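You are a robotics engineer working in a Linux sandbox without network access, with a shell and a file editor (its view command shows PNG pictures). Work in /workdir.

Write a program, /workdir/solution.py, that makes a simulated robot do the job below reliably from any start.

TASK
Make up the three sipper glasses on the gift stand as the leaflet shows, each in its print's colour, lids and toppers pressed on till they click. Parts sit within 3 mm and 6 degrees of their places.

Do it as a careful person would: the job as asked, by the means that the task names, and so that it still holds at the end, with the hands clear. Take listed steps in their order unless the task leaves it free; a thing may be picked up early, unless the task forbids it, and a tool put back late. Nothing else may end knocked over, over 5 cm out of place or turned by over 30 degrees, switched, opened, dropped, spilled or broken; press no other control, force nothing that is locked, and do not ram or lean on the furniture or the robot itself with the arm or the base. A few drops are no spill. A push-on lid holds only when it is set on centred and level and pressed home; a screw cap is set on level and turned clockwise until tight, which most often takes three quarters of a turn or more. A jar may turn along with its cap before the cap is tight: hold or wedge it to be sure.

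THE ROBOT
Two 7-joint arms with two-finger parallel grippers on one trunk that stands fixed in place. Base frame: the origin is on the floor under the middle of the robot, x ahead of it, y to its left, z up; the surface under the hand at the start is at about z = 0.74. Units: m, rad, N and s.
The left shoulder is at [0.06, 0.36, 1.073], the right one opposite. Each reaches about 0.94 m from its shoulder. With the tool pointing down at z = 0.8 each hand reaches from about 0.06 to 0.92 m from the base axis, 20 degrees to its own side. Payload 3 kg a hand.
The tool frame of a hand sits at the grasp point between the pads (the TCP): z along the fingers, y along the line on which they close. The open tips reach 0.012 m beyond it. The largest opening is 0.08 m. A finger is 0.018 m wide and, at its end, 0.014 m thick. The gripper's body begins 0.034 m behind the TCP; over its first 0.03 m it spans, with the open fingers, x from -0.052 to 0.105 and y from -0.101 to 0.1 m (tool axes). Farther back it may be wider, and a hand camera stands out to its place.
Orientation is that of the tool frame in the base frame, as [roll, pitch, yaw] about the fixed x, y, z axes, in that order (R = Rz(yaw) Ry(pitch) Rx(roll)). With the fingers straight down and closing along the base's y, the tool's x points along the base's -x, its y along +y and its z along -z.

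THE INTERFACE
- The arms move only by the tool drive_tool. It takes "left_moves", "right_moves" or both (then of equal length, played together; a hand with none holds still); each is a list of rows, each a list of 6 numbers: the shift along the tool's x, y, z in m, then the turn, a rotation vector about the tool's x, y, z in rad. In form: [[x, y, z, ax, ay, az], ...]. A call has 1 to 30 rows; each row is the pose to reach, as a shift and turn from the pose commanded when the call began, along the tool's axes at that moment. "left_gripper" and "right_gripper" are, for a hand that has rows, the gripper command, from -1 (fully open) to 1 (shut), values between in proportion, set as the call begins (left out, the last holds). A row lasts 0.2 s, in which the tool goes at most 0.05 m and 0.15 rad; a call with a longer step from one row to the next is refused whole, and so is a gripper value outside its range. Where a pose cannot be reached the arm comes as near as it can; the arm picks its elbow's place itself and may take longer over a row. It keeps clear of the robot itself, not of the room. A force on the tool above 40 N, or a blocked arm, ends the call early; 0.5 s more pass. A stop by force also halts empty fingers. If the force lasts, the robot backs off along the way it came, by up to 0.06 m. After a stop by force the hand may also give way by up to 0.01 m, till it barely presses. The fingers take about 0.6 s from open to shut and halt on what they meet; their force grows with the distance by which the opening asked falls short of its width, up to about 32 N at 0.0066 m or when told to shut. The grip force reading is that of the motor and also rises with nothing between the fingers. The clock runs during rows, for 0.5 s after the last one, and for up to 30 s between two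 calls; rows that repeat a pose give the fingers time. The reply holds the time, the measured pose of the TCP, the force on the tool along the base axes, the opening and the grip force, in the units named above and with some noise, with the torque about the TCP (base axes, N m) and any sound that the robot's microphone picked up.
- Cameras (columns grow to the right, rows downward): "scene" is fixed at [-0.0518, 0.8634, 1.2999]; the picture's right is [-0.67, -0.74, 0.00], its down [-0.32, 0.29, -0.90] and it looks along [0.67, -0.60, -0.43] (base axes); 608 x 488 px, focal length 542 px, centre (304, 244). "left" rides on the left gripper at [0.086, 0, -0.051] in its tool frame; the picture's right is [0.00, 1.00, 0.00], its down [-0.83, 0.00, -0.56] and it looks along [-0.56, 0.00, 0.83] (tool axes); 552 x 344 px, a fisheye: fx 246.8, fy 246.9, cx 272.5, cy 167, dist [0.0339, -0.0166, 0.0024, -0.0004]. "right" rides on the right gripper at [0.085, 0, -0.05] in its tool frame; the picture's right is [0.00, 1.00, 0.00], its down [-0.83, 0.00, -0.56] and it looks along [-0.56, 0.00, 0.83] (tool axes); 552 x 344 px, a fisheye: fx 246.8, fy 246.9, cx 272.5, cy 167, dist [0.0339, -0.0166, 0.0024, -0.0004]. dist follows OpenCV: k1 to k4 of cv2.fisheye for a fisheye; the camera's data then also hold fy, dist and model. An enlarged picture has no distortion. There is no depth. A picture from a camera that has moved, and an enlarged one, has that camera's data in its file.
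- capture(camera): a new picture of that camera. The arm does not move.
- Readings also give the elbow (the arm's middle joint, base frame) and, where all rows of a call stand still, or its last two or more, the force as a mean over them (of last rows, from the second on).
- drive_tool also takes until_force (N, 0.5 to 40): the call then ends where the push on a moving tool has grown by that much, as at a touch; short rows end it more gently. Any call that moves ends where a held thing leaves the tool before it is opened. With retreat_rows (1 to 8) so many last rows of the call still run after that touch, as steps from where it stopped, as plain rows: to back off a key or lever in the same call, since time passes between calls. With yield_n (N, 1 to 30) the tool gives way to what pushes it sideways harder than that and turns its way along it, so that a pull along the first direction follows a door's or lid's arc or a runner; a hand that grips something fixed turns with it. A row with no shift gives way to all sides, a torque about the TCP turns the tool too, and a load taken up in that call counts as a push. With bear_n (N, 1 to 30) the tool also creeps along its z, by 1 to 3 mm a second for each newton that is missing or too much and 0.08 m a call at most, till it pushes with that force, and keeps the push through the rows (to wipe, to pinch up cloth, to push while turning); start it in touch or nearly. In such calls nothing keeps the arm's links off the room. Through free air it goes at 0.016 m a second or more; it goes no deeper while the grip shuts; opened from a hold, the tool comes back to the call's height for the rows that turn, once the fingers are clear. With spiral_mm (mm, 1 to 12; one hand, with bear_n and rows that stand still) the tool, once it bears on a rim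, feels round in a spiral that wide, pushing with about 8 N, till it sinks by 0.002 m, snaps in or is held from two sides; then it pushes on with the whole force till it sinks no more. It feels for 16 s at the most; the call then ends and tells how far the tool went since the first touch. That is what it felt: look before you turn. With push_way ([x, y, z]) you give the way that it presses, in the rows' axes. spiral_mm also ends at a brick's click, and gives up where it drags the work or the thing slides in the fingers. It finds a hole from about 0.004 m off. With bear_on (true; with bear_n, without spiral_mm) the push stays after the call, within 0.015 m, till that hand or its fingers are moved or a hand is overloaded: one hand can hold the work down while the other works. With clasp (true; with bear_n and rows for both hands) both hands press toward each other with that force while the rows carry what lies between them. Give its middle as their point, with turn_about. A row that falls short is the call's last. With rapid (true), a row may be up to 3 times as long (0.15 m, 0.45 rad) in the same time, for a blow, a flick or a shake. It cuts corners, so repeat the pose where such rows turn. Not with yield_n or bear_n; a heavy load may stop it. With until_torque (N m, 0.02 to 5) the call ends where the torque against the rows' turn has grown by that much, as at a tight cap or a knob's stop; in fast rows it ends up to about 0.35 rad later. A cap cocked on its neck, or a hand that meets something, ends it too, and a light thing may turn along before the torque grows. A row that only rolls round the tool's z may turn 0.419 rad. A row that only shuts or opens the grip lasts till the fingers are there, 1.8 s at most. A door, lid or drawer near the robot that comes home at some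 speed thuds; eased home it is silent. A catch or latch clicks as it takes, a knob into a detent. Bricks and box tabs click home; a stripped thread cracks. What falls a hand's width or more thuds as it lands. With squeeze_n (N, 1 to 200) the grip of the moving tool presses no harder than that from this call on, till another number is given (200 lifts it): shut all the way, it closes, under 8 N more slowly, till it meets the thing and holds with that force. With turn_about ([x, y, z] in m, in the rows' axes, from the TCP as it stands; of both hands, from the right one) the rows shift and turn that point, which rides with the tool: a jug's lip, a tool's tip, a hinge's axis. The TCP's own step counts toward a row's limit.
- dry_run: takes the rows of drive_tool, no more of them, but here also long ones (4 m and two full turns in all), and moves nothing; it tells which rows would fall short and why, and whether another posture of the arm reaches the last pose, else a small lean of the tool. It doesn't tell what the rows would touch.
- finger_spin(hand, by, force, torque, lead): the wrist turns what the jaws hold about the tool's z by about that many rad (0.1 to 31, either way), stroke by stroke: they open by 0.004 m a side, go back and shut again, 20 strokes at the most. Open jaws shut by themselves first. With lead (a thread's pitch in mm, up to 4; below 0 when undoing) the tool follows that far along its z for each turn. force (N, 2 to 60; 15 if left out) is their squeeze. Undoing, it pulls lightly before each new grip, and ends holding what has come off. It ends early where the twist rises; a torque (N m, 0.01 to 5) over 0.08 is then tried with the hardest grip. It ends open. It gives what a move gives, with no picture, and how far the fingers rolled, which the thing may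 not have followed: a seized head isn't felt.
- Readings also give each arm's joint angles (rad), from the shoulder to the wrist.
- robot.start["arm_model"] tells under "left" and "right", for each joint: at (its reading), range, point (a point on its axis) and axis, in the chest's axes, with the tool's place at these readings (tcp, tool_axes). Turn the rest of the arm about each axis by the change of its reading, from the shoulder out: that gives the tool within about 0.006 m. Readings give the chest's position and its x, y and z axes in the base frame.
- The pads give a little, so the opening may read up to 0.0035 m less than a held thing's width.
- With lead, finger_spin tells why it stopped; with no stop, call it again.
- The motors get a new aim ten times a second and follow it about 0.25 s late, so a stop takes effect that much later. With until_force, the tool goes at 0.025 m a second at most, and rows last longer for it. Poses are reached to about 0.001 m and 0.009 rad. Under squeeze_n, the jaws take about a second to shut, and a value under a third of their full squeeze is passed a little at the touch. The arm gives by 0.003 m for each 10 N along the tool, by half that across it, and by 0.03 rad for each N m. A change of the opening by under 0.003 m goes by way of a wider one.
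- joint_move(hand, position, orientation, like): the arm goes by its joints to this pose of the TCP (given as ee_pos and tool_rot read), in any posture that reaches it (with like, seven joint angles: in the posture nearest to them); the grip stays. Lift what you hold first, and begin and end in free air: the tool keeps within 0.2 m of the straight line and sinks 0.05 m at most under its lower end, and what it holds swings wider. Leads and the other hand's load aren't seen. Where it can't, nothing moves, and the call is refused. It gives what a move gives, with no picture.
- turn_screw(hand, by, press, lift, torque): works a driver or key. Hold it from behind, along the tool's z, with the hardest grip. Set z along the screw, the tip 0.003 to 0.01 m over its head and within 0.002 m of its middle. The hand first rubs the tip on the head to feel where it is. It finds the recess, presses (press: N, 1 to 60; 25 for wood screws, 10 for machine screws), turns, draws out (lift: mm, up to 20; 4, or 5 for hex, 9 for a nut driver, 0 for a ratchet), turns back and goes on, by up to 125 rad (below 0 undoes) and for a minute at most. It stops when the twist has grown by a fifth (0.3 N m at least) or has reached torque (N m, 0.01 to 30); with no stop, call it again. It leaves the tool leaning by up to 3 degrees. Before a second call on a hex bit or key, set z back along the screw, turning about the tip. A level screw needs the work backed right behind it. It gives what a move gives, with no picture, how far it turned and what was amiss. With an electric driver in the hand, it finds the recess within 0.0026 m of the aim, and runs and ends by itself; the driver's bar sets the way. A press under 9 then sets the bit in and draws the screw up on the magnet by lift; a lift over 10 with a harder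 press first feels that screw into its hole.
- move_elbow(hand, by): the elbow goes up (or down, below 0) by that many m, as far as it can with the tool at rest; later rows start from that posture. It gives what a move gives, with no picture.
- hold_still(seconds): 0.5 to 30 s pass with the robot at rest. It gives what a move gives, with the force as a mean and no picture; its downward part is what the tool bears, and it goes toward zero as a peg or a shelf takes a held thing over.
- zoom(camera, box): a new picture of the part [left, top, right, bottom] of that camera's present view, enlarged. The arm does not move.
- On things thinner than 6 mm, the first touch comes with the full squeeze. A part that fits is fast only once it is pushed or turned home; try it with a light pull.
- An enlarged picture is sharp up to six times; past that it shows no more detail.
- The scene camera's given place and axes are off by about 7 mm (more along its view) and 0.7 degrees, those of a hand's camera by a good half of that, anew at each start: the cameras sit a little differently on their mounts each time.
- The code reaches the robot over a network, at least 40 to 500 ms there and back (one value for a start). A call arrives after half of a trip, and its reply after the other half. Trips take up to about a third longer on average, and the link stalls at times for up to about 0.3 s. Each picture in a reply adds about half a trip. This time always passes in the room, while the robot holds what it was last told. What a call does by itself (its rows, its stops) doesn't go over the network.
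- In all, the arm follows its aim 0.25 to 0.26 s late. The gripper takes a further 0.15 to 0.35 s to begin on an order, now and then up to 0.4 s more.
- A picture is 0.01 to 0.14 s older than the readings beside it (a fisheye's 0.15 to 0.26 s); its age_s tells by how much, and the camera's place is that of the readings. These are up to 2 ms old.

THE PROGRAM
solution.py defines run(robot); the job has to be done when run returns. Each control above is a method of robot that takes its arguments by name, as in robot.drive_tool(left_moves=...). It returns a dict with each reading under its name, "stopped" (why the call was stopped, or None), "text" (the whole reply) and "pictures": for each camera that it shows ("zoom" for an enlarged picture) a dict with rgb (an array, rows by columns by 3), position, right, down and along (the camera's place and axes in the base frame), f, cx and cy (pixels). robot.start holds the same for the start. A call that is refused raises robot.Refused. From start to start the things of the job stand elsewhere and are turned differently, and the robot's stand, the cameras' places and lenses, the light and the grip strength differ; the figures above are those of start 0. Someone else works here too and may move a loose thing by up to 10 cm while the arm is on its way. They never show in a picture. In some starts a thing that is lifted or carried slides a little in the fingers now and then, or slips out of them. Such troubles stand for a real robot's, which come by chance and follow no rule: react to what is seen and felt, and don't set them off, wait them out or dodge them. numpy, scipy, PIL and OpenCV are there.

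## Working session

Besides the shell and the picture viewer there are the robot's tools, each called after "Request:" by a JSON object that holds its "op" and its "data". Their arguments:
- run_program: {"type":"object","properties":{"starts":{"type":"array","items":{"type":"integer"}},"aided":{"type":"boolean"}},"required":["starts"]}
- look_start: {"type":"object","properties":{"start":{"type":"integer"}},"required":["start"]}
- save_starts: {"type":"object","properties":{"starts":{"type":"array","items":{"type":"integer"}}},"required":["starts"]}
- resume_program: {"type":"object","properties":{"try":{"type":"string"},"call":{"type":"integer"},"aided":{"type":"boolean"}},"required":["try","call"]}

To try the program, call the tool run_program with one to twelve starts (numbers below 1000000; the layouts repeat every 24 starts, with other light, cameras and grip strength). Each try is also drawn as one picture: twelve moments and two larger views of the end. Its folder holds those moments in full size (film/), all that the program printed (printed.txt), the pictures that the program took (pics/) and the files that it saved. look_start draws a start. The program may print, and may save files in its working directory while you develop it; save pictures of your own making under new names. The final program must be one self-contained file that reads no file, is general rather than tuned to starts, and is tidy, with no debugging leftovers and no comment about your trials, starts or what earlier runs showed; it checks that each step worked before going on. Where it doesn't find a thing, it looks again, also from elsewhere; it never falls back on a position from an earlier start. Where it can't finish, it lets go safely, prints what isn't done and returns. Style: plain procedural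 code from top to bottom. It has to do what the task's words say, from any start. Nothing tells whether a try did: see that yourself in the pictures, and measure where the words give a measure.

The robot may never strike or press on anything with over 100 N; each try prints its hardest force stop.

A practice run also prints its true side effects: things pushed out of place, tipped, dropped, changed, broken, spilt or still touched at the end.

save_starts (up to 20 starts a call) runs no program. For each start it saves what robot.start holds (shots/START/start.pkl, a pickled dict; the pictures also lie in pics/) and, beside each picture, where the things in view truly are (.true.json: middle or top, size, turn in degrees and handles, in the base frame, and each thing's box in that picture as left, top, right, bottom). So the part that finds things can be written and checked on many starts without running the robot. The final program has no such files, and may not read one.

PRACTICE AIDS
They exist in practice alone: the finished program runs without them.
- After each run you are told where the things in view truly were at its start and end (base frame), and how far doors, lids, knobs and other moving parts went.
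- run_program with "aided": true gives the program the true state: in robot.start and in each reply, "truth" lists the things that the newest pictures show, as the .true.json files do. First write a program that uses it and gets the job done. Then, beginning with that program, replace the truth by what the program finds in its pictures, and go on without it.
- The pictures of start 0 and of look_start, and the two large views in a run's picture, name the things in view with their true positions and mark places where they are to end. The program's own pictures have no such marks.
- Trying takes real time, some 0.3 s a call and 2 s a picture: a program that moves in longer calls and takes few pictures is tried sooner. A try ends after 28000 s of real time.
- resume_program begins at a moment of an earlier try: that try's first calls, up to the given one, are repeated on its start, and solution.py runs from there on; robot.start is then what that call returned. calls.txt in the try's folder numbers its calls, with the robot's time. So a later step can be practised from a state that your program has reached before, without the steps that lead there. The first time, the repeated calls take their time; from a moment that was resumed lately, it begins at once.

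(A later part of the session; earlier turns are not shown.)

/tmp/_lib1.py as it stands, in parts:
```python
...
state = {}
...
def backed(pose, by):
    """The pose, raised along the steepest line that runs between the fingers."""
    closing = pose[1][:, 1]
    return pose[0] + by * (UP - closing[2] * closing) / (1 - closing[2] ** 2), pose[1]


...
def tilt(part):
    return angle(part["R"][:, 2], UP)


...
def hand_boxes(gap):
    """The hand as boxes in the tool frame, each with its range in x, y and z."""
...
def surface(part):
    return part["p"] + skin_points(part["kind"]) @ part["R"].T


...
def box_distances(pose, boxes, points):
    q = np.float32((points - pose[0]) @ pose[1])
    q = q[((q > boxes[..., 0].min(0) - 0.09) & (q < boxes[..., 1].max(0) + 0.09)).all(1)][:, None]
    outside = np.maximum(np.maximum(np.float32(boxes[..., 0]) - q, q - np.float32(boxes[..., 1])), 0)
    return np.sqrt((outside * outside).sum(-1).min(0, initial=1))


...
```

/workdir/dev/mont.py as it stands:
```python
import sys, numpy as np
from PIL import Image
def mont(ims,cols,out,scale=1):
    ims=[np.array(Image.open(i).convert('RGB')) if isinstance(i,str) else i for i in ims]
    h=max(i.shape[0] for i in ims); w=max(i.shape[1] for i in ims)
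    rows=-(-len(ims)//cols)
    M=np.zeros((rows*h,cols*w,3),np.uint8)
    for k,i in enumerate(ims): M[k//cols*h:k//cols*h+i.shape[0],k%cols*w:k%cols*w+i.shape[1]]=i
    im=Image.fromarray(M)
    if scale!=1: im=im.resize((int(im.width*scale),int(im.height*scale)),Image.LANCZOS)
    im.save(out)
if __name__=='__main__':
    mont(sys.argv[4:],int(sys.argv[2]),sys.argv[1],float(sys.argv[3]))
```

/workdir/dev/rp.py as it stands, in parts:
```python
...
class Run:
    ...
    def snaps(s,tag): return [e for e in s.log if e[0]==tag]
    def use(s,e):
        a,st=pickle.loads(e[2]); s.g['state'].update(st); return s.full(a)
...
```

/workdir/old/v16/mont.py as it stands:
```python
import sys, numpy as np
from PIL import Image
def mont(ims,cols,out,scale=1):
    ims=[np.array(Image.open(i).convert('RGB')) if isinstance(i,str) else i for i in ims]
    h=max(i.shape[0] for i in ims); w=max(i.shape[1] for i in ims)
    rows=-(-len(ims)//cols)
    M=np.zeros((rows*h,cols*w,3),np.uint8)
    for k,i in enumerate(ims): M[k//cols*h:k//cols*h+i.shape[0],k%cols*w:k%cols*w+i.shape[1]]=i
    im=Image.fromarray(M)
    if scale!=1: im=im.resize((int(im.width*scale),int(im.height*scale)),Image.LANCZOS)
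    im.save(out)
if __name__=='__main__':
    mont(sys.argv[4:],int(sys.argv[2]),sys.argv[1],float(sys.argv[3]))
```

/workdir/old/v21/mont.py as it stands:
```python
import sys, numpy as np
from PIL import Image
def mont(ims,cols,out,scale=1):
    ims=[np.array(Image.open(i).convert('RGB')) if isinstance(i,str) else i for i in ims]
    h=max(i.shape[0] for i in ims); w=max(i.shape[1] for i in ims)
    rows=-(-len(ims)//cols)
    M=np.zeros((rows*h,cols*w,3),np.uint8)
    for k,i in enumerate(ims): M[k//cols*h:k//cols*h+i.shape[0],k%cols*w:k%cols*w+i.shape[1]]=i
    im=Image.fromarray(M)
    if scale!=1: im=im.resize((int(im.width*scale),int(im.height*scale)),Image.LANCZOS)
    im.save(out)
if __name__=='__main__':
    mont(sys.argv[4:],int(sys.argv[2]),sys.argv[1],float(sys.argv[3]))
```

```bash
cd /workdir; nproc; free -m; for s in 0 7 8 10 25 27; do tail -1 runs/022_start$s/log.txt | cut -c1-150; wc -l runs/022_start$s/calls.txt; done; head -c 3000 runs/022_start8/log.txt; cat dev/rp.py; cat py; cat dev/evdrop.py
```

```text
2
               total        used        free      shared  buff/cache   available
Mem:            3984         341        3490          13         385        3643
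Swap:              0           0           0
1770 1369 !  END 15 pics 136 dry 167 elbow 4 jm 28 MB 423
771 runs/022_start0/calls.txt
1980 1525 !  END 15 pics 170 dry 181 elbow 8 jm 34 MB 428
932 runs/022_start7/calls.txt
1527 1103 !  END 15 pics 118 dry 94 elbow None jm 23 MB 339
655 runs/022_start8/calls.txt
1456 1078 !  END 15 pics 115 dry 115 elbow 2 jm 23 MB 343
654 runs/022_start10/calls.txt
3257 2507 !  END 7 pics 335 dry 204 elbow 5 jm 64 MB 556
1297 runs/022_start25/calls.txt
2357 1879 !  END 15 pics 217 dry 245 elbow 5 jm 38 MB 424
1264 runs/022_start27/calls.txt
layout 8 /workdir/runs/022_start8 {}
 156   96 mount left True [ 2.4 -1.5  3.3] [-0.05  0.18  0.21] n 8 res [0.3 1.  3.4] pin lid sc50 tilt2.5 err[-0.1  1.4  0.5]/0 [ 0.54 -0.04  0.74]
 216  137 mount right True [-0.7  0.2 -4.6] [ 0.26 -0.25 -0.46] n 8 res [0.2 0.8 1.2] yel lid sc51 tilt1.8 err[-0.7  1.3 -1.2]/0 [ 0.63 -0.25  0.74]
 277  177   examine left - glass sc82 tilt0.2 err[-0.7  0.9  0.6]/0 moved 0.5 d001
 277  177    marks [  0.  13. 265.]
 277  177    marks [  0.  54. 188.]
 286  183   examine left - glass sc82 tilt0.1 err[-0.5  0.7  0.4]/0 moved 0.3 d002
 286  183    marks [ 12. 215. 148.]
 286  183    marks [  6. 241. 158.]
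 297  191   examine left - glass sc72 tilt0.2 err[-0.7  0.8  0. ]/0 moved 1.7 d003
 297  191    marks [177.  36. 171.]
 297  191    marks [174.  80.  59.]
 297  191 stock [ 0.49   1.18  -0.506  0.682] missing [] s-:69 lpu:57 lpi:61 lye:67 bpu:64 bpi:52/17 bye:57 spu:65 spi:49 sye:53 tpu:53 tpi:52 tye:55 gye:82 gpi:82 gpu:72
 307  196 PICK ('topper', 'yellow') early
 341  210   examine left yel topper sc48 tilt0.7 err[-0.3  1.2  0.3]/0 moved 1.7 d004
 362  235   picked ('topper', 'yellow') left -158/20 > -70/19 rest0 gap 0.0255 off [ 0.8  0.3 -0.3] held [-2.4  0.   6.2]
 372  240   grip yel topper sc52 tilt0.3 err[0.1 1.9 0.7]/1 shift [1.9 0.1 0.2] turn 0.6 d005
 377  243   grip yel topper sc53 tilt0.1 err[0.2 1.8 1.5]/0 shift [ 0.  -0.1 -0. ] turn 0.2 d006
 381  247 !  set down ('topper', 'yellow') True tilt 0 [-0.2  0.5  1. ]
 385  249 PICK ('boot', 'purple') 
 420  270   examine left pur boot sc57 tilt0.3 err[0.4 1.1 0.7]/0 moved 1.3 d007
 436  282   picked ('boot', 'purple') left -10/-30 > 4/-29 rest0 gap 0.0544 off [-0.5  0.5 -0.2] held [-3.8  0.  20.1]
 447  288 !! grip pur boot sc55 tilt0.4 err[-0.2  0.9  0.6]/0 shift [-3.5  1.3  2.1] turn 0.3 d008
 454  292   grip pur boot sc51 tilt0.0 err[-0.4  1.5  0.6]/0 shift [-0.2 -0.2  0.1] turn 0.1 d009
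 458  295 !  set down ('boot', 'purple') True tilt 0 [-0.7 -0.4  1. ]
 461  298 PICK ('boot', 'purple') 
 464  298 !  elbow drive_tool left [-0.0037, 0.2371, 1.3692] [ 2.6  0.5 -2.1  2.5  0.8  0.5 -0.5] [0.5319, 0.1563, 1.0809]
 487  319   examine left pur boot sc64 tilt0.1 err[-0.5  0.8  0.9]/0 moved 1.1 d010
 497  330   picked ('boot', 'purple') left -20/0 > -29/0 ('stand', None) gap 0.0552 off [-1.   0.2  0.1] held [-0.9  0.  11.1]
 504  332   grip pur boot sc48 tilt0.2 err[-0.3  0.4  1.2]/0 shift [-0.5  0.8  0.2] turn 0.3 d011
 504  332   support - stand sc64 tilt0.1 err[-0.2  0.9  0.7]/0 shift [ 0.3  0.5 -0.7] d012
 511  335   grip pur boot sc59 tilt0.2 err[0.3 0.9 0.9]/0 shift [ 0.3 -0.2  0.3] turn 0.1 d013
 511  335   support - stand sc63 tilt0.1 err[-0.3  0.9  0.8]/0 shift [-0.1 -0.   0.1] d014
 519  341   PUSH ('boot', 'purple') True 0.0 [-0.7 -0.4  0.3] 
 525  345   sits True pur boot sc71 tilt0.1 err[-0.6  1.3  0.7]/0 off [-1.  -0.6  0.4]
 525  345 PICK ('boot', 'pink') 
 545  362   examine left pin boot sc58 tilt16.5 err[-0.4  1.3  1.1]/17 moved 1.0 d015
 5"""replay helper: r=Run('015_start2'); tag,args=r.snap(51)"""
from dv import *
from PIL import Image
class Run:
    def __init__(s,name,g=None):
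        s.g=g or lib('p1','p2','p3','p4','p5'); s.dir=f'/workdir/runs/{name}/'
        d=pickle.load(open(s.dir+'log.pkl','rb')); s.log=d['log']; s.state=d['state']
        s.files=sorted(glob.glob(s.dir+'pics/*zoom*.png'),key=lambda f:int(os.path.basename(f).split('_')[0]))
        s.g['state'].clear(); s.g['state'].update(s.state); s.g['state'].setdefault('failed',[])
        s.g['can_take']=lambda *a:True
    def pic(s,p):
        return s.g['develop'](dict(p,rgb=np.array(Image.open(s.files[p['n']]).convert('RGB'))))
    def full(s,x):
        if isinstance(x,dict) and 'axes' in x and 'n' in x: return s.pic(x)
        if isinstance(x,(list,tuple)): return type(x)(map(s.full,x))
        return x
    def snaps(s,tag): return [e for e in s.log if e[0]==tag]
    def use(s,e):
        a,st=pickle.loads(e[2]); s.g['state'].update(st); return s.full(a)
    def snap(s,tag,k): return s.use([e for e in s.log if e[0]==tag and e[1]==k][-1])
#!/bin/bash
PYTHONPATH=/workdir/dev:$PYTHONPATH exec python3 "$@"
"""offline planner test: ./py dev/evdrop.py full|drop SEED N"""
from rp import *
RUNS={0:'016_start0',1:'019_start1',2:'016_start26',3:'016_start3',4:'016_start28',5:'019_start5',6:'016_start6',7:'019_start7',8:'019_start8',9:'019_start9',10:'016_start10',11:'016_start11'}
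g=lib('p1','p2','p3','p4','p5'); g['can_take']=lambda *a:True; globals().update({k:v for k,v in g.items() if k not in('state',)}); state=g['state']
def load(s):
    r=Run(RUNS[s],g); a,st=pickle.loads(r.snaps('pick')[0][2]); state.update(st); state['failed']=[]; state['done']=set(); return state['things']
def desc(h,P): return '%s%d/%d'%(h[0],np.degrees(wrist_turn(h,*P)),angle(P[1][:,2],-UP)*np.sign(P[1][2,0]))
def chain(key):
    T=state['things']; o=[]
    for n in range(5):
        job=plan(key,False,HANDS)
        if job is None: return False,o+['NONE']
        h=job['hand']; fin=job['goal'].get('on')==home(key)['on']
        put=carried(job['put'],in_hand(job['pose'],T[key]))
        o.append(desc(h,job['pose'])+'>'+desc(h,job['put'])[1:]+('' if fin else ' R%d%s'%(tilt(job['goal']),'h'*('on' in job['goal']))))
        if fin: T[key]=job['goal']; return True,o
        if 'settled' in job['goal']: put=lying(key,put['p'],job['goal']['settled'],heading(put['R'][:,2]))
        T[key]=put
    return False,o+['LOOP']
if sys.argv[1]=='full':
  for s in map(int,sys.argv[2:]):
    T=load(s); out=[]; t0=time.time()
    for number,key in enumerate(ORDER):
        if key[1]=='purple':
            for k in ORDER[number+1:]:
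                if boxed_in(k):
                    job=plan(k,True,HANDS); out.append(f'early {k[0]} {k[1][:2]} '+('ok' if job else 'NONE'))
                    if job: T[k]=carried(job['put'],in_hand(job['pose'],T[k]))
        t=tilt(T[key]); ok,o=chain(key)
        if not ok or len(o)>1: out.append(f'{key[0]} {key[1][:2]} t{t:.0f} '+' '.join(o))
        T[key]=home(key); state['done'].add(key)
    print(s,int(time.time()-t0),'s |',' | '.join(out),flush=True)
else:
  rng=np.random.default_rng(int(sys.argv[2])); tot={}
  for i in range(int(sys.argv[3])):
    s=rng.integers(12); T=load(s); n=rng.integers(15); key=ORDER[n]
    for k in ORDER[:n]: T[k]=home(k); state['done'].add(k)
    src=T[key]['p']; dst=home(key)['p']; pts=obstacles(key); tree=KDTree(pts[:,:2])
    for _ in range(200):
        p=src+rng.uniform(.1,1)*(dst-src)+rng.normal(0,.05,3)
        lean=rng.choice({'straw':[90],'glass':[0,90,90],'topper':[0,180,72,162,18],'lid':[0,180],'boot':[0,180,90]}[key[0]])
        R=turn(UP*rng.uniform(0,6.3))@turn([0,np.radians(lean),0])@turn(UP*rng.uniform(0,6.3))
        part=thing(*key,p,R); part['p'][2]=ground(surface(part)).max()+drop(key[0],R)
        if tree.query(surface(part)[:,:2])[0].min()>.005 and on_table(part['p'],.02): break
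    T[key]=part; t0=time.time(); ok,o=chain(key); tot.setdefault(key[0],[]).append((ok,len(o)))
    if not ok or len(o)>3 or time.time()-t0>40: print(i,'L%d'%s,key,lean,part['p'].round(2),'ax',R[:2,2].round(1),'gap %.0f'%(1000*tree.query(surface(part)[:,:2])[0].min()),' '.join(o),int(time.time()-t0),flush=True)
  print({k:'%d/%d %.1f'%(sum(a for a,_ in v),len(v),np.mean([b for _,b in v])) for k,v in tot.items()})
```

```bash
cd /workdir; W=190 ./an 022 7 70; grep -a "elbow" runs/02[12]_start*/log.txt | grep -a right | sed -E 's/runs.//; s/.log.txt//; s/ +/ /g' | cut -c1-170 | head -50
```

```text
99 mount left True [-1.5 -1.7 -3.8] [0.11 0.13 0.32] n 8 res [0.3 0.8 2.9] pin boot sc52 tilt0.5 err[0.4 1. 0.8]/0 [0.57 0.25 0.75]
143 mount right True [1.6 0.3 0.7] [ 0.37 -0.08 0.17] n 8 res [0.2 1.4 3.6] pin lid sc64 tilt0.6 err[ 0.3 0.8 -1.1]/0 [0.67 0. 0.76]
241 !! grip pur boot sc68 tilt3.6 err[1.3 1.1 0.2]/4 shift [-0.8 0.8 1.6] turn 3.7 d005
394 !! PUSH glass purple False 0.0 [ 0. 1.2 14.2] 
519 !! PUSH glass yellow False 0.0 [-0.8 0.6 13.1] 
773 !! drive: stopped in row 13 left hand: the held thing left the tool; the commanded pose is now the measured one 
776 !! move failed left [0.835 0.214 0.991] [0.726 0.028 0.936] gap 0.0 
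776 !! put aside straw pink holds False
814 !! stock [ 0.49 1.18 -0.51 0.682] missing [] s-:64 spi:46/94 sye:58 tpu:57 tpi:53 tye:51
863 ! elbow drive_tool right [0.262 -0.5311 1.2634] [-1. 0.8 1.2 2.3 -2.7 0.7 2.1] [0.623 -0.2095 0.8851]
863 !! leant 73 -6.283]
863 !! drive: stopped in row 22 right hand: the arm was blocked forearm on something outside; the commanded pose is now the measured one 
868 !! move failed right [ 0.622 -0.212 0.876] [ 0.623 -0.21 0.885] gap 0.0069 
868 !! put aside straw pink holds True
868 !! leant 73 -6.283]
868 !! drive: stopped in row 1 right hand: the arm was blocked forearm on something outside; the commanded pose is now the measured one 
869 !! move failed right [ 0.746 -0.175 0.878] [ 0.624 -0.21 0.887] gap 0.0069 
869 !! leant 73 -6.109]
869 !! drive: stopped in row 2 right hand: the arm was blocked forearm on something outside; the commanded pose is now the measured one 
871 !! move failed right [ 0.586 -0.139 0.877] [ 0.623 -0.207 0.889] gap 0.0069 
871 !! leant 93 -2.793]
871 !! drive: stopped in row 23 right hand: the held thing left the tool; the commanded pose is now the measured one 
877 !! move failed right [0.57 0.13 0.781] [0.569 0.129 0.781] gap 0.0001 
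877 ! set down straw pink False tilt 90 [-1.1 -0.8 29.4]
922 !! stock [ 0.49 1.18 -0.51 0.682] missing [] s-:64 spi:52/90 sye:56 tpu:58 tpi:55 tye:51
966 ! elbow drive_tool right [0.2583 -0.5364 1.2625] [-1. 0.8 1.2 2.4 -2.7 0.8 2.1] [0.6153 -0.209 0.8861]
966 !! leant 98 -6.283]
966 !! drive: stopped in row 24 right hand: the arm was blocked forearm on something outside; the commanded pose is now the measured one 
973 !! move failed right [ 0.614 -0.214 0.869] [ 0.615 -0.209 0.886] gap 0.0068 
973 !! put aside straw pink holds True
973 !! leant 73 -6.283]
973 !! drive: stopped in row 3 right hand: the arm was blocked forearm on something outside; the commanded pose is now the measured one 
974 !! move failed right [ 0.747 -0.175 0.879] [ 0.62 -0.207 0.889] gap 0.0068 
974 !! leant 98 -6.283]
974 !! drive: stopped in row 2 right hand: the arm was blocked forearm on something outside; the commanded pose is now the measured one 
976 !! move failed right [ 0.614 -0.214 0.878] [ 0.621 -0.209 0.889] gap 0.0068 
990 ! set down straw pink True tilt 90 [ 1.3 1.5 -0.9]
1034 !! stock [ 0.49 1.18 -0.51 0.682] missing [] s-:64 spi:54/90 sye:58 tpu:58 tpi:54 tye:50
1081 ! elbow drive_tool right [0.2634 -0.4617 1.3079] [-0.8 0.6 1.1 2.3 -2.5 0.4 2. ] [0.5966 -0.135 0.9108]
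1088 !! put aside straw pink holds True
1088 !! leant 73 -6.283]
1088 !! drive: stopped in row 1 right hand: the arm was blocked forearm on something outside; the commanded pose is now the measured one 
1090 !! move failed right [ 0.746 -0.173 0.951] [ 0.597 -0.135 0.912] gap 0.0067 
1090 !! leant 73 -6.283]
1091 !! leant -6.283]
1091 !! drive: stopped in row 3 right hand: the arm was blocked; the commanded pose is now the measured one 
1094 !! move failed right [ 0.592 -0.181 0.923] [ 0.593 -0.164 0.928] gap 0.0067 
1094 !! leant 73 -6.283]
1094 !! drive: stopped in row 3 right hand: the arm was blocked forearm on something outside; the commanded pose is now the measured one 
1095 !! move failed right [0.609 0.09 0.795] [ 0.595 -0.144 0.916] gap 0.0067 
1095 ! set down straw pink False tilt 90 [ 32.1 -264.4 114.7]
1095 !! leant 67 -2.443]
1113 ! set down straw pink True tilt 90 [ 0.7 1.3 -2.9]
1159 !! stock [ 0.49 1.18 -0.51 0.682] missing [] s-:64 spi:33/90 sye:56 tpu:55 tpi:54 tye:50
1378 ! set down topper pink True tilt 0 [ 0.1 -0.9 0. ]
1468 ! set down topper yellow True tilt 0 [-0.3 -0. 1.6]
1525 ! END 15 pics 170 dry 181 elbow 8 jm 34 MB 428
021_start0:1444 1103 ! elbow drive_tool right [0.3113, -0.4761, 1.2478] [-0.7 0.8 0.9 2.4 -2. 0.4 1.9] [0.4935, -0.141, 0.7674]
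021_start10:1206 947 ! elbow drive_tool right [0.0527, -0.1213, 1.2942] [ 1.9 0.8 -1.4 2.2 0.9 0.2 -3.1] [0.6257, -0.0516, 1.0797]
022_start0:1393 1012 ! elbow drive_tool right [0.2724, -0.5251, 1.2598] [-0.9 0.9 1.2 2.5 -1.9 0.6 1.7] [0.4851, -0.149, 0.8198]
022_start27:1289 906 ! elbow drive_tool right [0.3563, -0.4443, 1.177] [-0.5 1.1 0.7 1.3 0.3 1. -1.8] [0.8004, -0.2163, 0.8888]
022_start7:1243 863 ! elbow drive_tool right [0.262, -0.5311, 1.2634] [-1. 0.8 1.2 2.3 -2.7 0.7 2.1] [0.623, -0.2095, 0.8851]
022_start7:1366 966 ! elbow drive_tool right [0.2583, -0.5364, 1.2625] [-1. 0.8 1.2 2.4 -2.7 0.8 2.1] [0.6153, -0.209, 0.8861]
022_start7:1499 1081 ! elbow drive_tool right [0.2634, -0.4617, 1.3079] [-0.8 0.6 1.1 2.3 -2.5 0.4 2. ] [0.5966, -0.135, 0.9108]
```

```bash
cd /workdir; ls runs/022_start7 | head -5; ls runs/022_start7 | grep -v '^d[0-9]'; head -c 1200 runs/022_start7/calls.txt
```

```text
calls.txt
d001_examine.jpg
d002_examine.jpg
d003_examine.jpg
d004_examine.jpg
calls.txt
film
film.png
log.pkl
log.txt
pics
printed.txt
solution.py
1 1.5 s drive_tool
2 3.6 s joint_move
3 5.4 s drive_tool
4 7.1 s drive_tool
5 7.2 s zoom
6 9.8 s drive_tool
7 9.9 s zoom
8 12.3 s drive_tool
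9 12.5 s zoom
10 14.7 s drive_tool
11 14.8 s zoom
12 17.1 s drive_tool
13 17.2 s zoom
14 19.9 s drive_tool
15 20.0 s zoom
16 21.4 s drive_tool
17 23.2 s joint_move
18 26.1 s drive_tool
19 29.5 s drive_tool
20 29.7 s zoom
21 32.0 s drive_tool
22 32.2 s zoom
23 34.4 s drive_tool
24 34.5 s zoom
25 36.9 s drive_tool
26 37.0 s zoom
27 61.4 s drive_tool
28 64.2 s joint_move
29 69.5 s drive_tool
30 71.3 s drive_tool
31 71.5 s zoom
32 74.7 s drive_tool
33 74.8 s zoom
34 75.1 s dry_run
35 78.0 s drive_tool
36 78.1 s zoom
37 81.6 s drive_tool
38 81.7 s zoom
39 82.0 s dry_run
40 83.5 s drive_tool
41 85.3 s drive_tool
42 85.5 s zoom
43 88.5 s drive_tool
44 89.7 s drive_tool
45 89.9 s zoom
46 94.2 s drive_tool
47 94.4 s zoom
48 94.7 s dry_run
49 97.2 s drive_tool
50 99.0 s drive_tool
51 99.1 s zoom
52 101.4 s drive_tool
53 104.4 s joint_move
54 104.5 s dry_run
55 111.8 s drive_tool
56 113.6 s drive_tool
57 113.7 s zoom
58 116.5 s drive_tool
59 117.6 s move_elbow
60 117.8 s zoom
61 120.6 s drive_tool
62 120.8 s zoom
63 121.2 s dry_run
64 124.4 s drive_tool
```

```bash
cd /workdir; grep -a -n -E "d06[0-9]|d05[6-9]|straw" runs/022_start27/log.txt | sed -E "s/[(),']//g; s/ +/ /g" | cut -c1-150 | sed -n 1,60p; cd runs/022_start27; python3 ../../dev/mont.py /tmp/m.png 2 0.75 d06[1-4]*.jpg
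```

```text
1:layout 3 /workdir/runs/022_start27 {straw purple: 0.5 topper purple: 0.5 topper pink: 0.85 topper yellow: 0.99}
106:1009 713 PICK straw purple 
107:1025 726 examine right pur straw sc58 tilt0.1 err[ 1.2 1.1 -0. ]/0 moved 2.3 d056
108:1037 738 picked straw purple right -25/-29 > -4/-30 lid purple gap 0.0071 off [0.5 0.7 0.2] held [28.5 0. 48.4]
109:1042 741 !! FORCED DROP straw purple 0.5 [ 0.825 -0.08 0.901]
111:1045 744 !! put aside straw purple holds False
113:1121 787 PICK straw purple 
114:1170 835 examine right pur straw sc42 tilt95.2 err[ 0.8 1.1 -1.3]/95 moved 5.0 d057
115:1232 859 picked straw purple right -88/-14 > 84/-19 rest90 gap 0.0063 off [ 0.5 -0.1 0.1] held [0.9 0. 7. ]
116:1244 867 grip pur straw sc32 tilt90.5 err[ 2.2 0.8 -0.6]/91 shift [-0.2 2.3 -0.6] turn 0.4 d058
117:1249 871 grip pur straw sc29 tilt89.5 err[ 2.4 0.5 -0.6]/90 shift [-0. 0.1 0.3] turn 0.2 d059
118:1252 873 ! set down straw purple True tilt 90 [-0.1 0.1 3.9]
119:1254 876 PICK straw purple 
120:1273 895 examine right pur straw sc65 tilt90.4 err[ 1.7 1. -0.8]/90 moved 2.3 d060
121:1283 906 picked straw purple right 84/40 > -80/-49 holder purple gap 0.0066 off [ 0.8 -0.3 1.4] held [-8. 0. 10.6]
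123:1295 915 grip pur straw sc67 tilt2.5 err[ 0.4 1.7 -1.9]/0 shift [ 1.1 -0.8 2.1] turn 2.7 d061
124:1295 915 support - holder sc85 tilt0.5 at [ 0.837 -0.223 0.765] shift [-0.5 1.1 0.4] d062
125:1300 918 support - holder sc71 tilt0.7 at [ 0.836 -0.224 0.765] shift [-0.4 -1. 0.7] d063
126:1305 923 !! PUSH straw purple False 0.0 [-0.4 0. 29.4] 
127:1309 925 support - holder sc77 tilt0.7 at [ 0.836 -0.224 0.765] shift [ 0.1 0.2 -0.2] d064
128:1314 930 !! PUSH straw purple False 0.0 [ 0.9 -0.3 29.4] 
129:1319 933 support - holder sc76 tilt0.6 at [ 0.836 -0.224 0.765] shift [ 0.1 0.2 -0.1] d065
130:1323 938 !! PUSH straw purple False 1.0 [-0.4 0.3 29.6] 
131:1328 941 support - holder sc77 tilt0.7 at [ 0.836 -0.224 0.765] shift [-0. -0.1 0. ] d066
132:1333 946 !! PUSH straw purple False -1.0 [-0.3 -0.2 29.5] 
133:1338 950 !! grip pur straw sc69 tilt1.7 err[ 1.1 4.4 -3.6]/2 shift [-0.1 0.2 3.3] turn 1.7 d067
134:1338 950 support - holder sc85 tilt0.5 at [ 0.837 -0.223 0.765] shift [ 0.2 0.7 -0.5] d068
135:1343 953 support - holder sc77 tilt0.6 at [ 0.836 -0.223 0.765] shift [-0.1 -0.3 0.3] d069
136:1348 958 !! PUSH straw purple False 0.0 [ 0.1 -0. 27.8] 
138:1356 966 !! PUSH straw purple False 2.0 [-0.4 1.6 27.5] 
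140:1363 974 !! PUSH straw purple False -2.0 [-0.1 -1.9 27.6] 
141:1368 978 grip pur straw sc70 tilt0.2 err[ 1.2 6.1 -4.3]/4 shift [-0.7 -0.1 1.5] turn 0.3 d072
144:1376 986 !! PUSH straw purple False 0.0 [ 0.8 0.2 26.5] 
146:1383 994 !! PUSH straw purple False 3.0 [ 0.4 2.7 26.9] 
148:1391 1002 !! PUSH straw purple False -3.0 [ 0.2 -2.9 27. ] 
150:1400 1010 !! PUSH straw purple False 1.5 [ 0.3 1.2 27.2] 
152:1408 1018 !! PUSH straw purple False -1.5 [ 0.3 -1.7 27.1] 
153:1408 1018 !! put aside straw purple holds True
154:1414 1022 grip pur straw sc69 tilt0.5 err[ 0.7 4.9 -3.8]/4 shift [ 0.1 0.1 -0.9] turn 0.9 d079
157:1424 1030 !! PUSH straw purple False 0.0 [-0.2 0.4 28. ] 
159:1433 1038 !! PUSH straw purple False 0.0 [-0.2 -1. 27.4] 
161:1442 1046 !! PUSH straw purple False 1.0 [ 0.9 0.5 27.5] 
163:1454 1053 !! PUSH straw purple False -1.0 [-0.4 -0.1 27.8] 
164:1461 1058 grip pur straw sc64 tilt1.1 err[-0.1 6. -3.6]/4 shift [-0.7 0.2 0.9] turn 1.0 d085
167:1471 1066 !! PUSH straw purple False 0.0 [ 0.4 -0.3 27.6] 
169:1481 1074 !! PUSH straw purple False 2.0 [-0.3 2.9 27.7] 
171:1491 1082 !! PUSH straw purple False -2.0 [ 0.1 -2.8 27.4] 
172:1497 1086 grip pur straw sc64 tilt0.2 err[ 0.3 6.6 -4.2]/3 shift [-0.1 0.2 0.9] turn 0.5 d090
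175:1507 1094 !! PUSH straw purple False 0.0 [-0.3 -0.7 27.2] 
177:1517 1102 !! PUSH straw purple False 3.0 [ 1.2 3. 27.2] 
179:1526 1110 !! PUSH straw purple False -3.0 [ 0.4 -3.1 27.3] 
181:1536 1118 !! PUSH straw purple False 1.5 [-0.8 0.5 26.4] 
183:1546 1126 !! PUSH straw purple False -1.5 [-0.4 -2.9 26.6] 
184:1554 1132 grip pur straw sc81 tilt91.2 err[ 1.8 -1.3 -6.2]/93 shift [-0.8 -0.9 -1.5] turn 1.3 d097
185:1559 1135 grip pur straw sc80 tilt90.6 err[ 1.8 -1.1 -6.5]/92 shift [-0.1 0. -0.3] turn 0.4 d098
186:1562 1138 ! set down straw purple True tilt 90 [-0.1 1.1 -4.7]
188:1629 1183 PICK straw purple 
189:1658 1223 examine right pur straw sc59 tilt90.4 err[ 0.4 0.7 -0.4]/90 moved 0.9 d099
190:1666 1232 picked straw purple right -76/40 > 0/-49 lid purple gap 0.0068 off [ 0.5 0.1 -0.1] held [34.9 0. 45.2]
191:1677 1240 grip pur straw sc61 tilt0.3 err[1.3 1.4 0.6]/0 shift [-0.2 0.8 1.4] turn 0.4 d100
```

View /tmp/m.png

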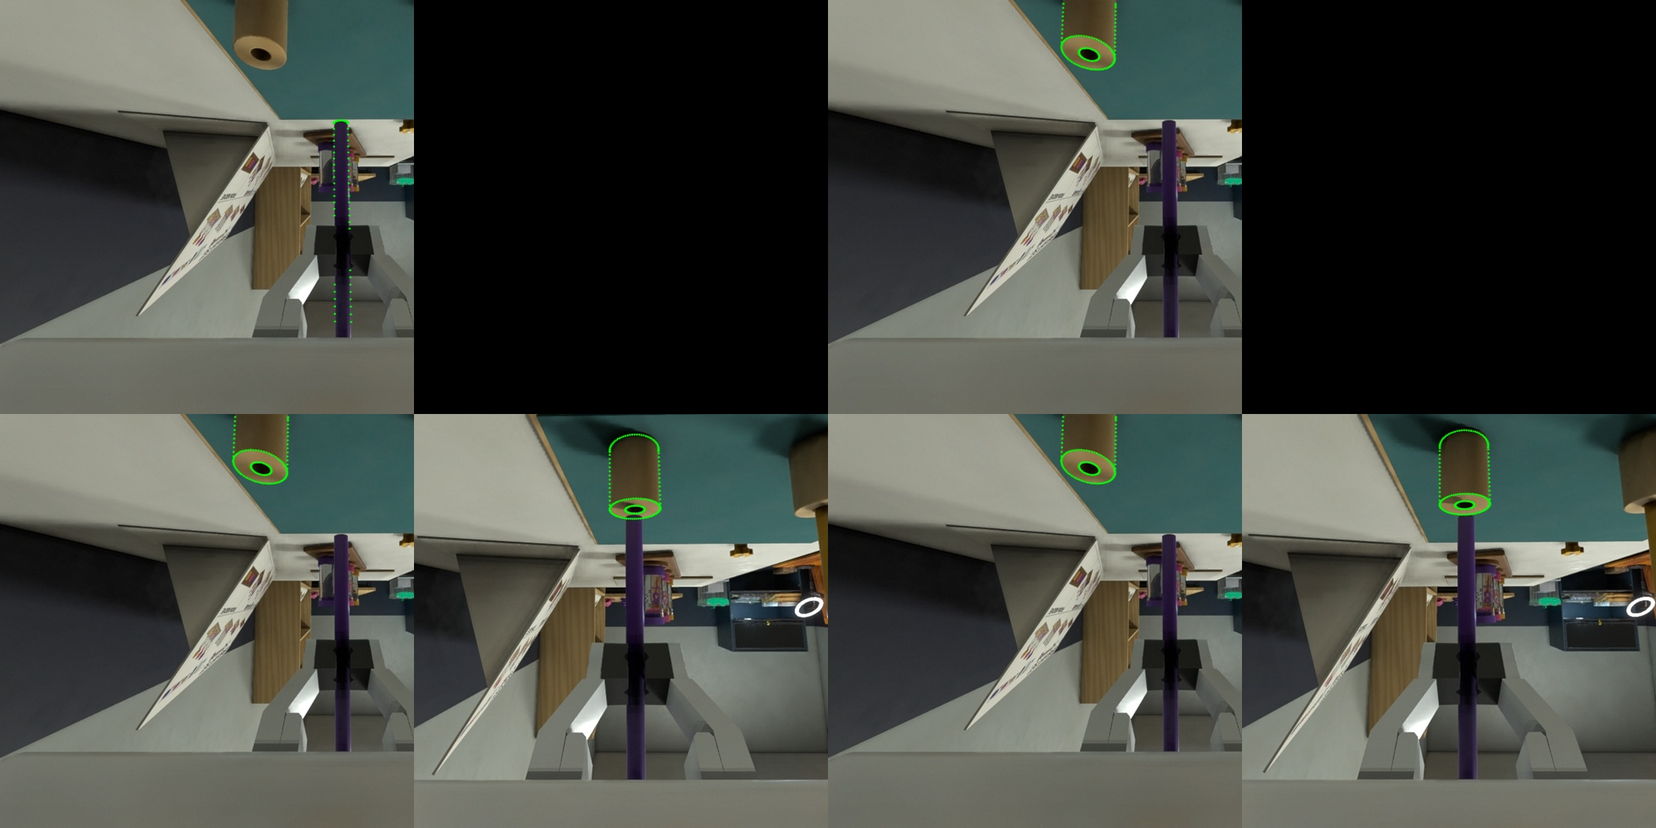

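```bash
cd /workdir; grep -a -n -E "pick failed|picked|FORCED|examine.*glass|stock|no job" runs/022_start25/log.txt | sed -E "s/[(),']//g; s/ +/ /g" | cut -c1-170 | sed -n 1,70p
```

```text
5: 339 213 examine left - glass sc82 tilt0.0 err[0.2 0.3 0.3]/0 moved 0.7 d001
8: 349 220 examine left - glass sc79 tilt0.0 err[ 0.8 0.5 -0.1]/0 moved 1.6 d002
11: 359 227 examine left - glass sc74 tilt0.1 err[-0.1 0.7 0.1]/0 moved 0.1 d003
14: 359 227 stock [ 0.49 1.18 -0.51 0.682] missing [] s-:67 lpu:72 lpi:71 lye:72 bpu:46/17 bpi:51 bye:47 spu:68 spi:59 sye:54 tpu:50 tpi:55 tye:55 gpi:82 gpu:79 gye:74
17: 418 267 picked topper purple left -7/-20 > -68/-19 rest0 gap 0.026 off [ 0.3 0.6 -0.3] held [2.3 0. 6.2]
23: 486 319 picked boot purple left -94/16 > -17/0 stand None gap 0.0562 off [ 1. -0.3 0.4] held [ 0.1 0. 11.4]
24: 491 322 !! FORCED DROP boot purple 0.5 [0.718 0.334 0.804]
27: 566 362 !! stock [ 0.49 1.18 -0.51 0.682] missing [] gpi:82 gpu:79 gye:74 s-:69 lpu:71 lpi:71 lye:72 bpu:49/21 bpi:53 bye:47 spu:68 spi:57 sye:55 tpu:46 tpi:55 tye:54
30: 625 426 picked boot purple left -89/-20 > -47/0 stand None gap 0.0564 off [0.1 0.3 0.5] held [-0.1 0. 11.6]
39: 682 470 picked boot pink left -32/0 > 6/0 stand None gap 0.0565 off [0.3 0.9 0.5] held [-0.1 0. 11.5]
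40: 687 475 !! FORCED DROP boot pink 0.98 [0.724 0.199 0.81 ]
43: 769 514 !! stock [ 0.49 1.18 -0.51 0.682] missing [] gpi:82 gpu:79 gye:74 s-:55 lpu:71 lpi:72 lye:71 bpi:48 bye:46 spu:69 spi:58 sye:55 tpu:45 tpi:55 tye:53
46: 817 570 picked boot pink left 16/0 > 39/0 stand None gap 0.056 off [ 0.9 0.1 -0.1] held [ 0.8 0. 10.9]
55: 890 619 picked boot yellow left -7/0 > -17/0 stand None gap 0.0566 off [ 0.3 0.2 -0.4] held [ 0.1 0. 10.6]
63: 941 653 examine left pur glass sc80 tilt0.1 err[0.2 0.5 1. ]/0 moved 1.3 d024
64: 953 666 picked glass purple left -13/0 > -19/0 boot purple gap 0.0496 off [-0.9 0.6 -0.5] held [-1.1 0. 28.5]
65: 957 668 !! FORCED DROP glass purple 0.4 [0.804 0.279 0.844]
68:1080 752 examine left - glass sc80 tilt0.1 err[0.5 0.3 0.6]/0 moved 1.0 d025
71:1081 752 !! stock [ 0.49 1.18 -0.51 0.682] missing [] gpi:82 gye:74 s-:65 lpu:73 lpi:71 lye:73 spu:69 spi:58 sye:56 tpu:47 tpi:55 tye:55 gpu:80
73:1099 770 examine left pur glass sc79 tilt0.0 err[0.5 0.2 0.4]/0 moved 0.2 d026
74:1109 782 picked glass purple left -21/0 > 2/0 boot purple gap 0.0491 off [0.1 0.2 1. ] held [ 0. 0. 30.]
82:1154 815 examine left pin glass sc75 tilt0.1 err[0.1 0.4 0.7]/0 moved 0.4 d031
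83:1165 827 picked glass pink left -13/0 > -41/0 boot pink gap 0.0489 off [-0.4 -0.7 -0.3] held [-0. 0. 28.7]
84:1171 830 !! FORCED DROP glass pink 0.95 [0.672 0.187 0.864]
87:1284 917 examine left - glass sc72 tilt90.0 err[-0.5 1.1 0.5]/90 moved 2.1 d032
90:1284 917 !! stock [ 0.49 1.18 -0.51 0.682] missing [] gye:74 s-:65 lpu:72 lpi:71 lye:72 spu:68 spi:58 sye:55 tpu:45 tpi:56 tye:55 gpi:72/89
92:1329 940 examine left pin glass sc70 tilt89.9 err[-0.7 1.1 0.1]/90 moved 0.4 d033
93:1347 957 !! pick failed glass pink left 17/-31 > -72/59 boot pink gap 0.061 off [-1. 4.8 31.7] held [-9.1 0. 42.2]
94:1460 1042 examine left - glass sc70 tilt89.9 err[-0.5 1.1 0.1]/90 moved 2.5 d034
97:1460 1042 !! stock [ 0.49 1.18 -0.51 0.682] missing [] gye:74 s-:65 lpu:73 lpi:72 lye:73 spu:68 spi:60 sye:55 tpu:45 tpi:55 tye:55 gpi:70/89
99:1503 1066 examine left pin glass sc70 tilt89.9 err[-0.5 1. 0.4]/90 moved 0.3 d035
100:1522 1081 !! pick failed glass pink left -162/31 > 17/-59 boot pink gap 0.0615 off [ 0.7 4.5 28. ] held [ 9.7 0. 38.1]
101:1627 1167 examine left - glass sc70 tilt89.9 err[-0.9 1.3 -0.1]/90 moved 2.3 d036
104:1627 1167 !! stock [ 0.49 1.18 -0.51 0.682] missing [] gye:74 s-:65 lpu:71 lpi:71 lye:72 spu:69 spi:57 sye:56 tpu:45 tpi:55 tye:55 gpi:70/89
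106:1662 1188 examine left pin glass sc68 tilt89.9 err[-0.8 1.2 0.3]/90 moved 0.4 d037
107:1682 1208 picked glass pink left -164/49 > 67/-40 boot pink gap 0.05 off [ 0.3 -0.3 0.6] held [17.9 0. 22.5]
117:1757 1255 examine left yel glass sc76 tilt0.1 err[-0.5 0.8 0.2]/0 moved 0.4 d044
118:1766 1266 picked glass yellow left -14/0 > -32/0 boot yellow gap 0.0498 off [0.9 0.6 0.4] held [ 1.1 0. 29.4]
130:1839 1327 picked lid purple left -21/0 > -17/0 glass purple gap 0.0522 off [ 0.8 -0.6 -0.1] held [0.9 0. 7.4]
131:1843 1331 !! FORCED DROP lid purple 0.5 [0.673 0.033 0.868]
134:1904 1370 !! stock [ 0.49 1.18 -0.51 0.682] missing [] s-:65 lpu:57/23 lpi:72 lye:71 spu:69 spi:56 sye:53 tpu:47 tpi:55 tye:55
137:1942 1426 picked lid purple left -119/22 > -40/0 glass purple gap 0.051 off [ 0.4 -0.4 1.6] held [-2. 0. 14.6]
146:1998 1479 picked lid pink left 62/-10 > -27/-9 glass pink gap 0.0508 off [0.4 0.4 0.6] held [0.8 0. 9.2]
147:2008 1487 !! FORCED DROP lid pink 0.95 [0.685 0.108 0.885]
150:2075 1527 !! stock [ 0.49 1.18 -0.51 0.682] missing [lid pink] s-:65 lye:72 spu:68 spi:58 sye:57 tpu:48 tpi:56 tye:54
151:2152 1592 !! stock [ 0.49 1.18 -0.506 0.682] missing [] s-:65 lpi:21/68 lye:57 spu:70 spi:60 sye:55 tpu:50 tpi:55 tye:57
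153:2168 1618 !! no job lid pink
154:2236 1655 !! stock [ 0.49 1.18 -0.51 0.682] missing [lid pink] s-:65 lye:72 spu:66 spi:56 sye:56 tpu:47 tpi:54 tye:55
155:2316 1722 !! stock [ 0.49 1.18 -0.506 0.682] missing [] s-:65 lpi:27/80 lye:57 spu:70 spi:60 sye:55 tpu:51 tpi:56 tye:56
157:2332 1750 !! no job lid pink
158:2393 1787 !! stock [ 0.49 1.18 -0.51 0.682] missing [lid pink] s-:65 lye:72 spu:69 spi:58 sye:57 tpu:48 tpi:54 tye:55
159:2463 1852 !! stock [ 0.49 1.18 -0.506 0.682] missing [] s-:65 lpi:25/78 lye:57 spu:70 spi:59 sye:55 tpu:50 tpi:55 tye:57
161:2478 1875 !! no job lid pink
162:2540 1911 !! stock [ 0.49 1.18 -0.51 0.682] missing [lid pink] s-:65 lye:72 spu:68 spi:58 sye:56 tpu:47 tpi:55 tye:54
163:2620 1974 !! stock [ 0.49 1.18 -0.506 0.682] missing [] s-:65 lpi:26/80 lye:56 spu:69 spi:60 sye:56 tpu:50 tpi:54 tye:57
165:2637 2000 !! no job lid pink
166:2700 2037 !! stock [ 0.49 1.18 -0.51 0.682] missing [lid pink] s-:65 lye:74 spu:69 spi:61 sye:56 tpu:46 tpi:56 tye:55
167:2774 2101 !! stock [ 0.49 1.18 -0.506 0.682] missing [] s-:65 lpi:24/76 lye:55 spu:69 spi:60 sye:55 tpu:51 tpi:55 tye:58
169:2789 2125 !! no job lid pink
170:2843 2161 !! stock [ 0.49 1.18 -0.51 0.682] missing [lid pink] s-:65 lye:71 spu:69 spi:57 sye:55 tpu:48 tpi:55 tye:55
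171:2914 2222 !! stock [ 0.49 1.18 -0.506 0.682] missing [] s-:65 lpi:22/68 lye:57 spu:70 spi:59 sye:55 tpu:50 tpi:56 tye:56
173:2930 2246 !! no job lid pink
174:3000 2284 !! stock [ 0.49 1.18 -0.51 0.682] missing [lid pink] s-:65 lye:72 spu:69 spi:60 sye:55 tpu:46 tpi:56 tye:55
175:3081 2350 !! stock [ 0.49 1.18 -0.506 0.682] missing [] s-:65 lpi:22/68 lye:58 spu:68 spi:60 sye:53 tpu:49 tpi:54 tye:54
177:3097 2375 !! no job lid pink
178:3166 2412 !! stock [ 0.49 1.18 -0.51 0.682] missing [lid pink] s-:65 lye:71 spu:67 spi:56 sye:56 tpu:47 tpi:54 tye:54
179:3244 2480 !! stock [ 0.49 1.18 -0.506 0.682] missing [] s-:65 lpi:26/76 lye:57 spu:69 spi:60 sye:54 tpu:51 tpi:54 tye:56
```

```bash
cd /workdir; cat > /tmp/t.py <<'E'
from rp import *
r=Run('022_start25'); g=r.g; globals().update({k:v for k,v in g.items() if k!='r'})
for e in r.snaps('job'):
    job,=r.use(e)
    if job['key']==('glass','pink') and tilt(state['things'][job['key']])>45:
        part=state['things'][job['key']]; P=job['pose']; print('glass',part['p'].round(3),part['R'][:,2].round(2),'pose',P[0].round(3),'\n',P[1].round(2))
        for up in (0.03,0):
            Q=backed(P,up)
            for k,o in state['things'].items():
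                d=box_distances(Q,hand_boxes(.061),surface(o))
                if d.min()<.03: print(up,k,o['p'].round(3),(d*1000).round(0).clip(0,99).astype(int))
E
./py /tmp/t.py; grep -n -E "^[0-9]+ 9(4|5)[0-9]\." runs/022_start25/calls.txt; ls runs/022_start25/film; cd runs/022_start25; python3 ../../dev/mont.py /tmp/m.png 1 1 d033*.jpg
```

```text
glass [0.563 0.356 0.765] [-0.97 -0.24  0.  ] pose [0.535 0.349 0.765] 
 [[-0.82 -0.23  0.52]
 [-0.29  0.96 -0.03]
 [-0.49 -0.17 -0.85]]
0.03 ('glass', 'pink') [0.563 0.356 0.765] [ 9 24 33 10 25 33 32 58 60 76 69 98]
0 ('glass', 'pink') [0.563 0.356 0.765] [ 6 14 19  6 14 19  6 32 30 75 51 72]
glass [0.563 0.356 0.765] [-0.97 -0.24  0.  ] pose [0.535 0.349 0.765] 
 [[ 0.82  0.23  0.52]
 [ 0.29 -0.96 -0.03]
 [ 0.49  0.17 -0.85]]
0.03 ('glass', 'pink') [0.563 0.356 0.765] [10 25 33  9 24 33 32 58 46 88 81 98]
0 ('glass', 'pink') [0.563 0.356 0.765] [ 6 14 19  6 14 19  6 32 34 57 50 72]
glass [0.563 0.356 0.765] [-0.97 -0.24  0.  ] pose [0.535 0.349 0.765] 
 [[ 0.63  0.24  0.74]
 [ 0.15 -0.97  0.18]
 [ 0.77 -0.   -0.64]]
0.03 ('glass', 'pink') [0.563 0.356 0.765] [ 9 22 29  9 22 29 27 53 42 94 75 93]
0 ('glass', 'pink') [0.563 0.356 0.765] [ 6 14 18  6 14 18  7 33 40 64 47 73]
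502:502 940.5 s drive_tool
503:503 940.6 s zoom
504:504 941.0 s dry_run
505:505 941.1 s dry_run
506:506 941.2 s dry_run
507:507 941.4 s dry_run
508:508 941.6 s dry_run
509:509 941.8 s dry_run
510:510 942.1 s dry_run
511:511 942.2 s dry_run
512:512 942.4 s dry_run
513:513 942.6 s dry_run
514:514 942.7 s dry_run
515:515 943.0 s dry_run
516:516 943.2 s dry_run
517:517 943.4 s dry_run
518:518 943.5 s dry_run
519:519 943.7 s dry_run
520:520 944.0 s dry_run
521:521 944.2 s dry_run
522:522 944.4 s dry_run
523:523 944.8 s dry_run
524:524 950.2 s drive_tool
525:525 951.6 s drive_tool
526:526 952.9 s drive_tool
527:527 956.3 s drive_tool
528:528 957.5 s drive_tool
529:529 958.8 s drive_tool
00_0s.png
01_73s.png
02_125s.png
03_224s.png
04_358s.png
05_575s.png
06_825s.png
07_1084s.png
08_1348s.png
09_1685s.png
10_2079s.png
11_2507s.png
```

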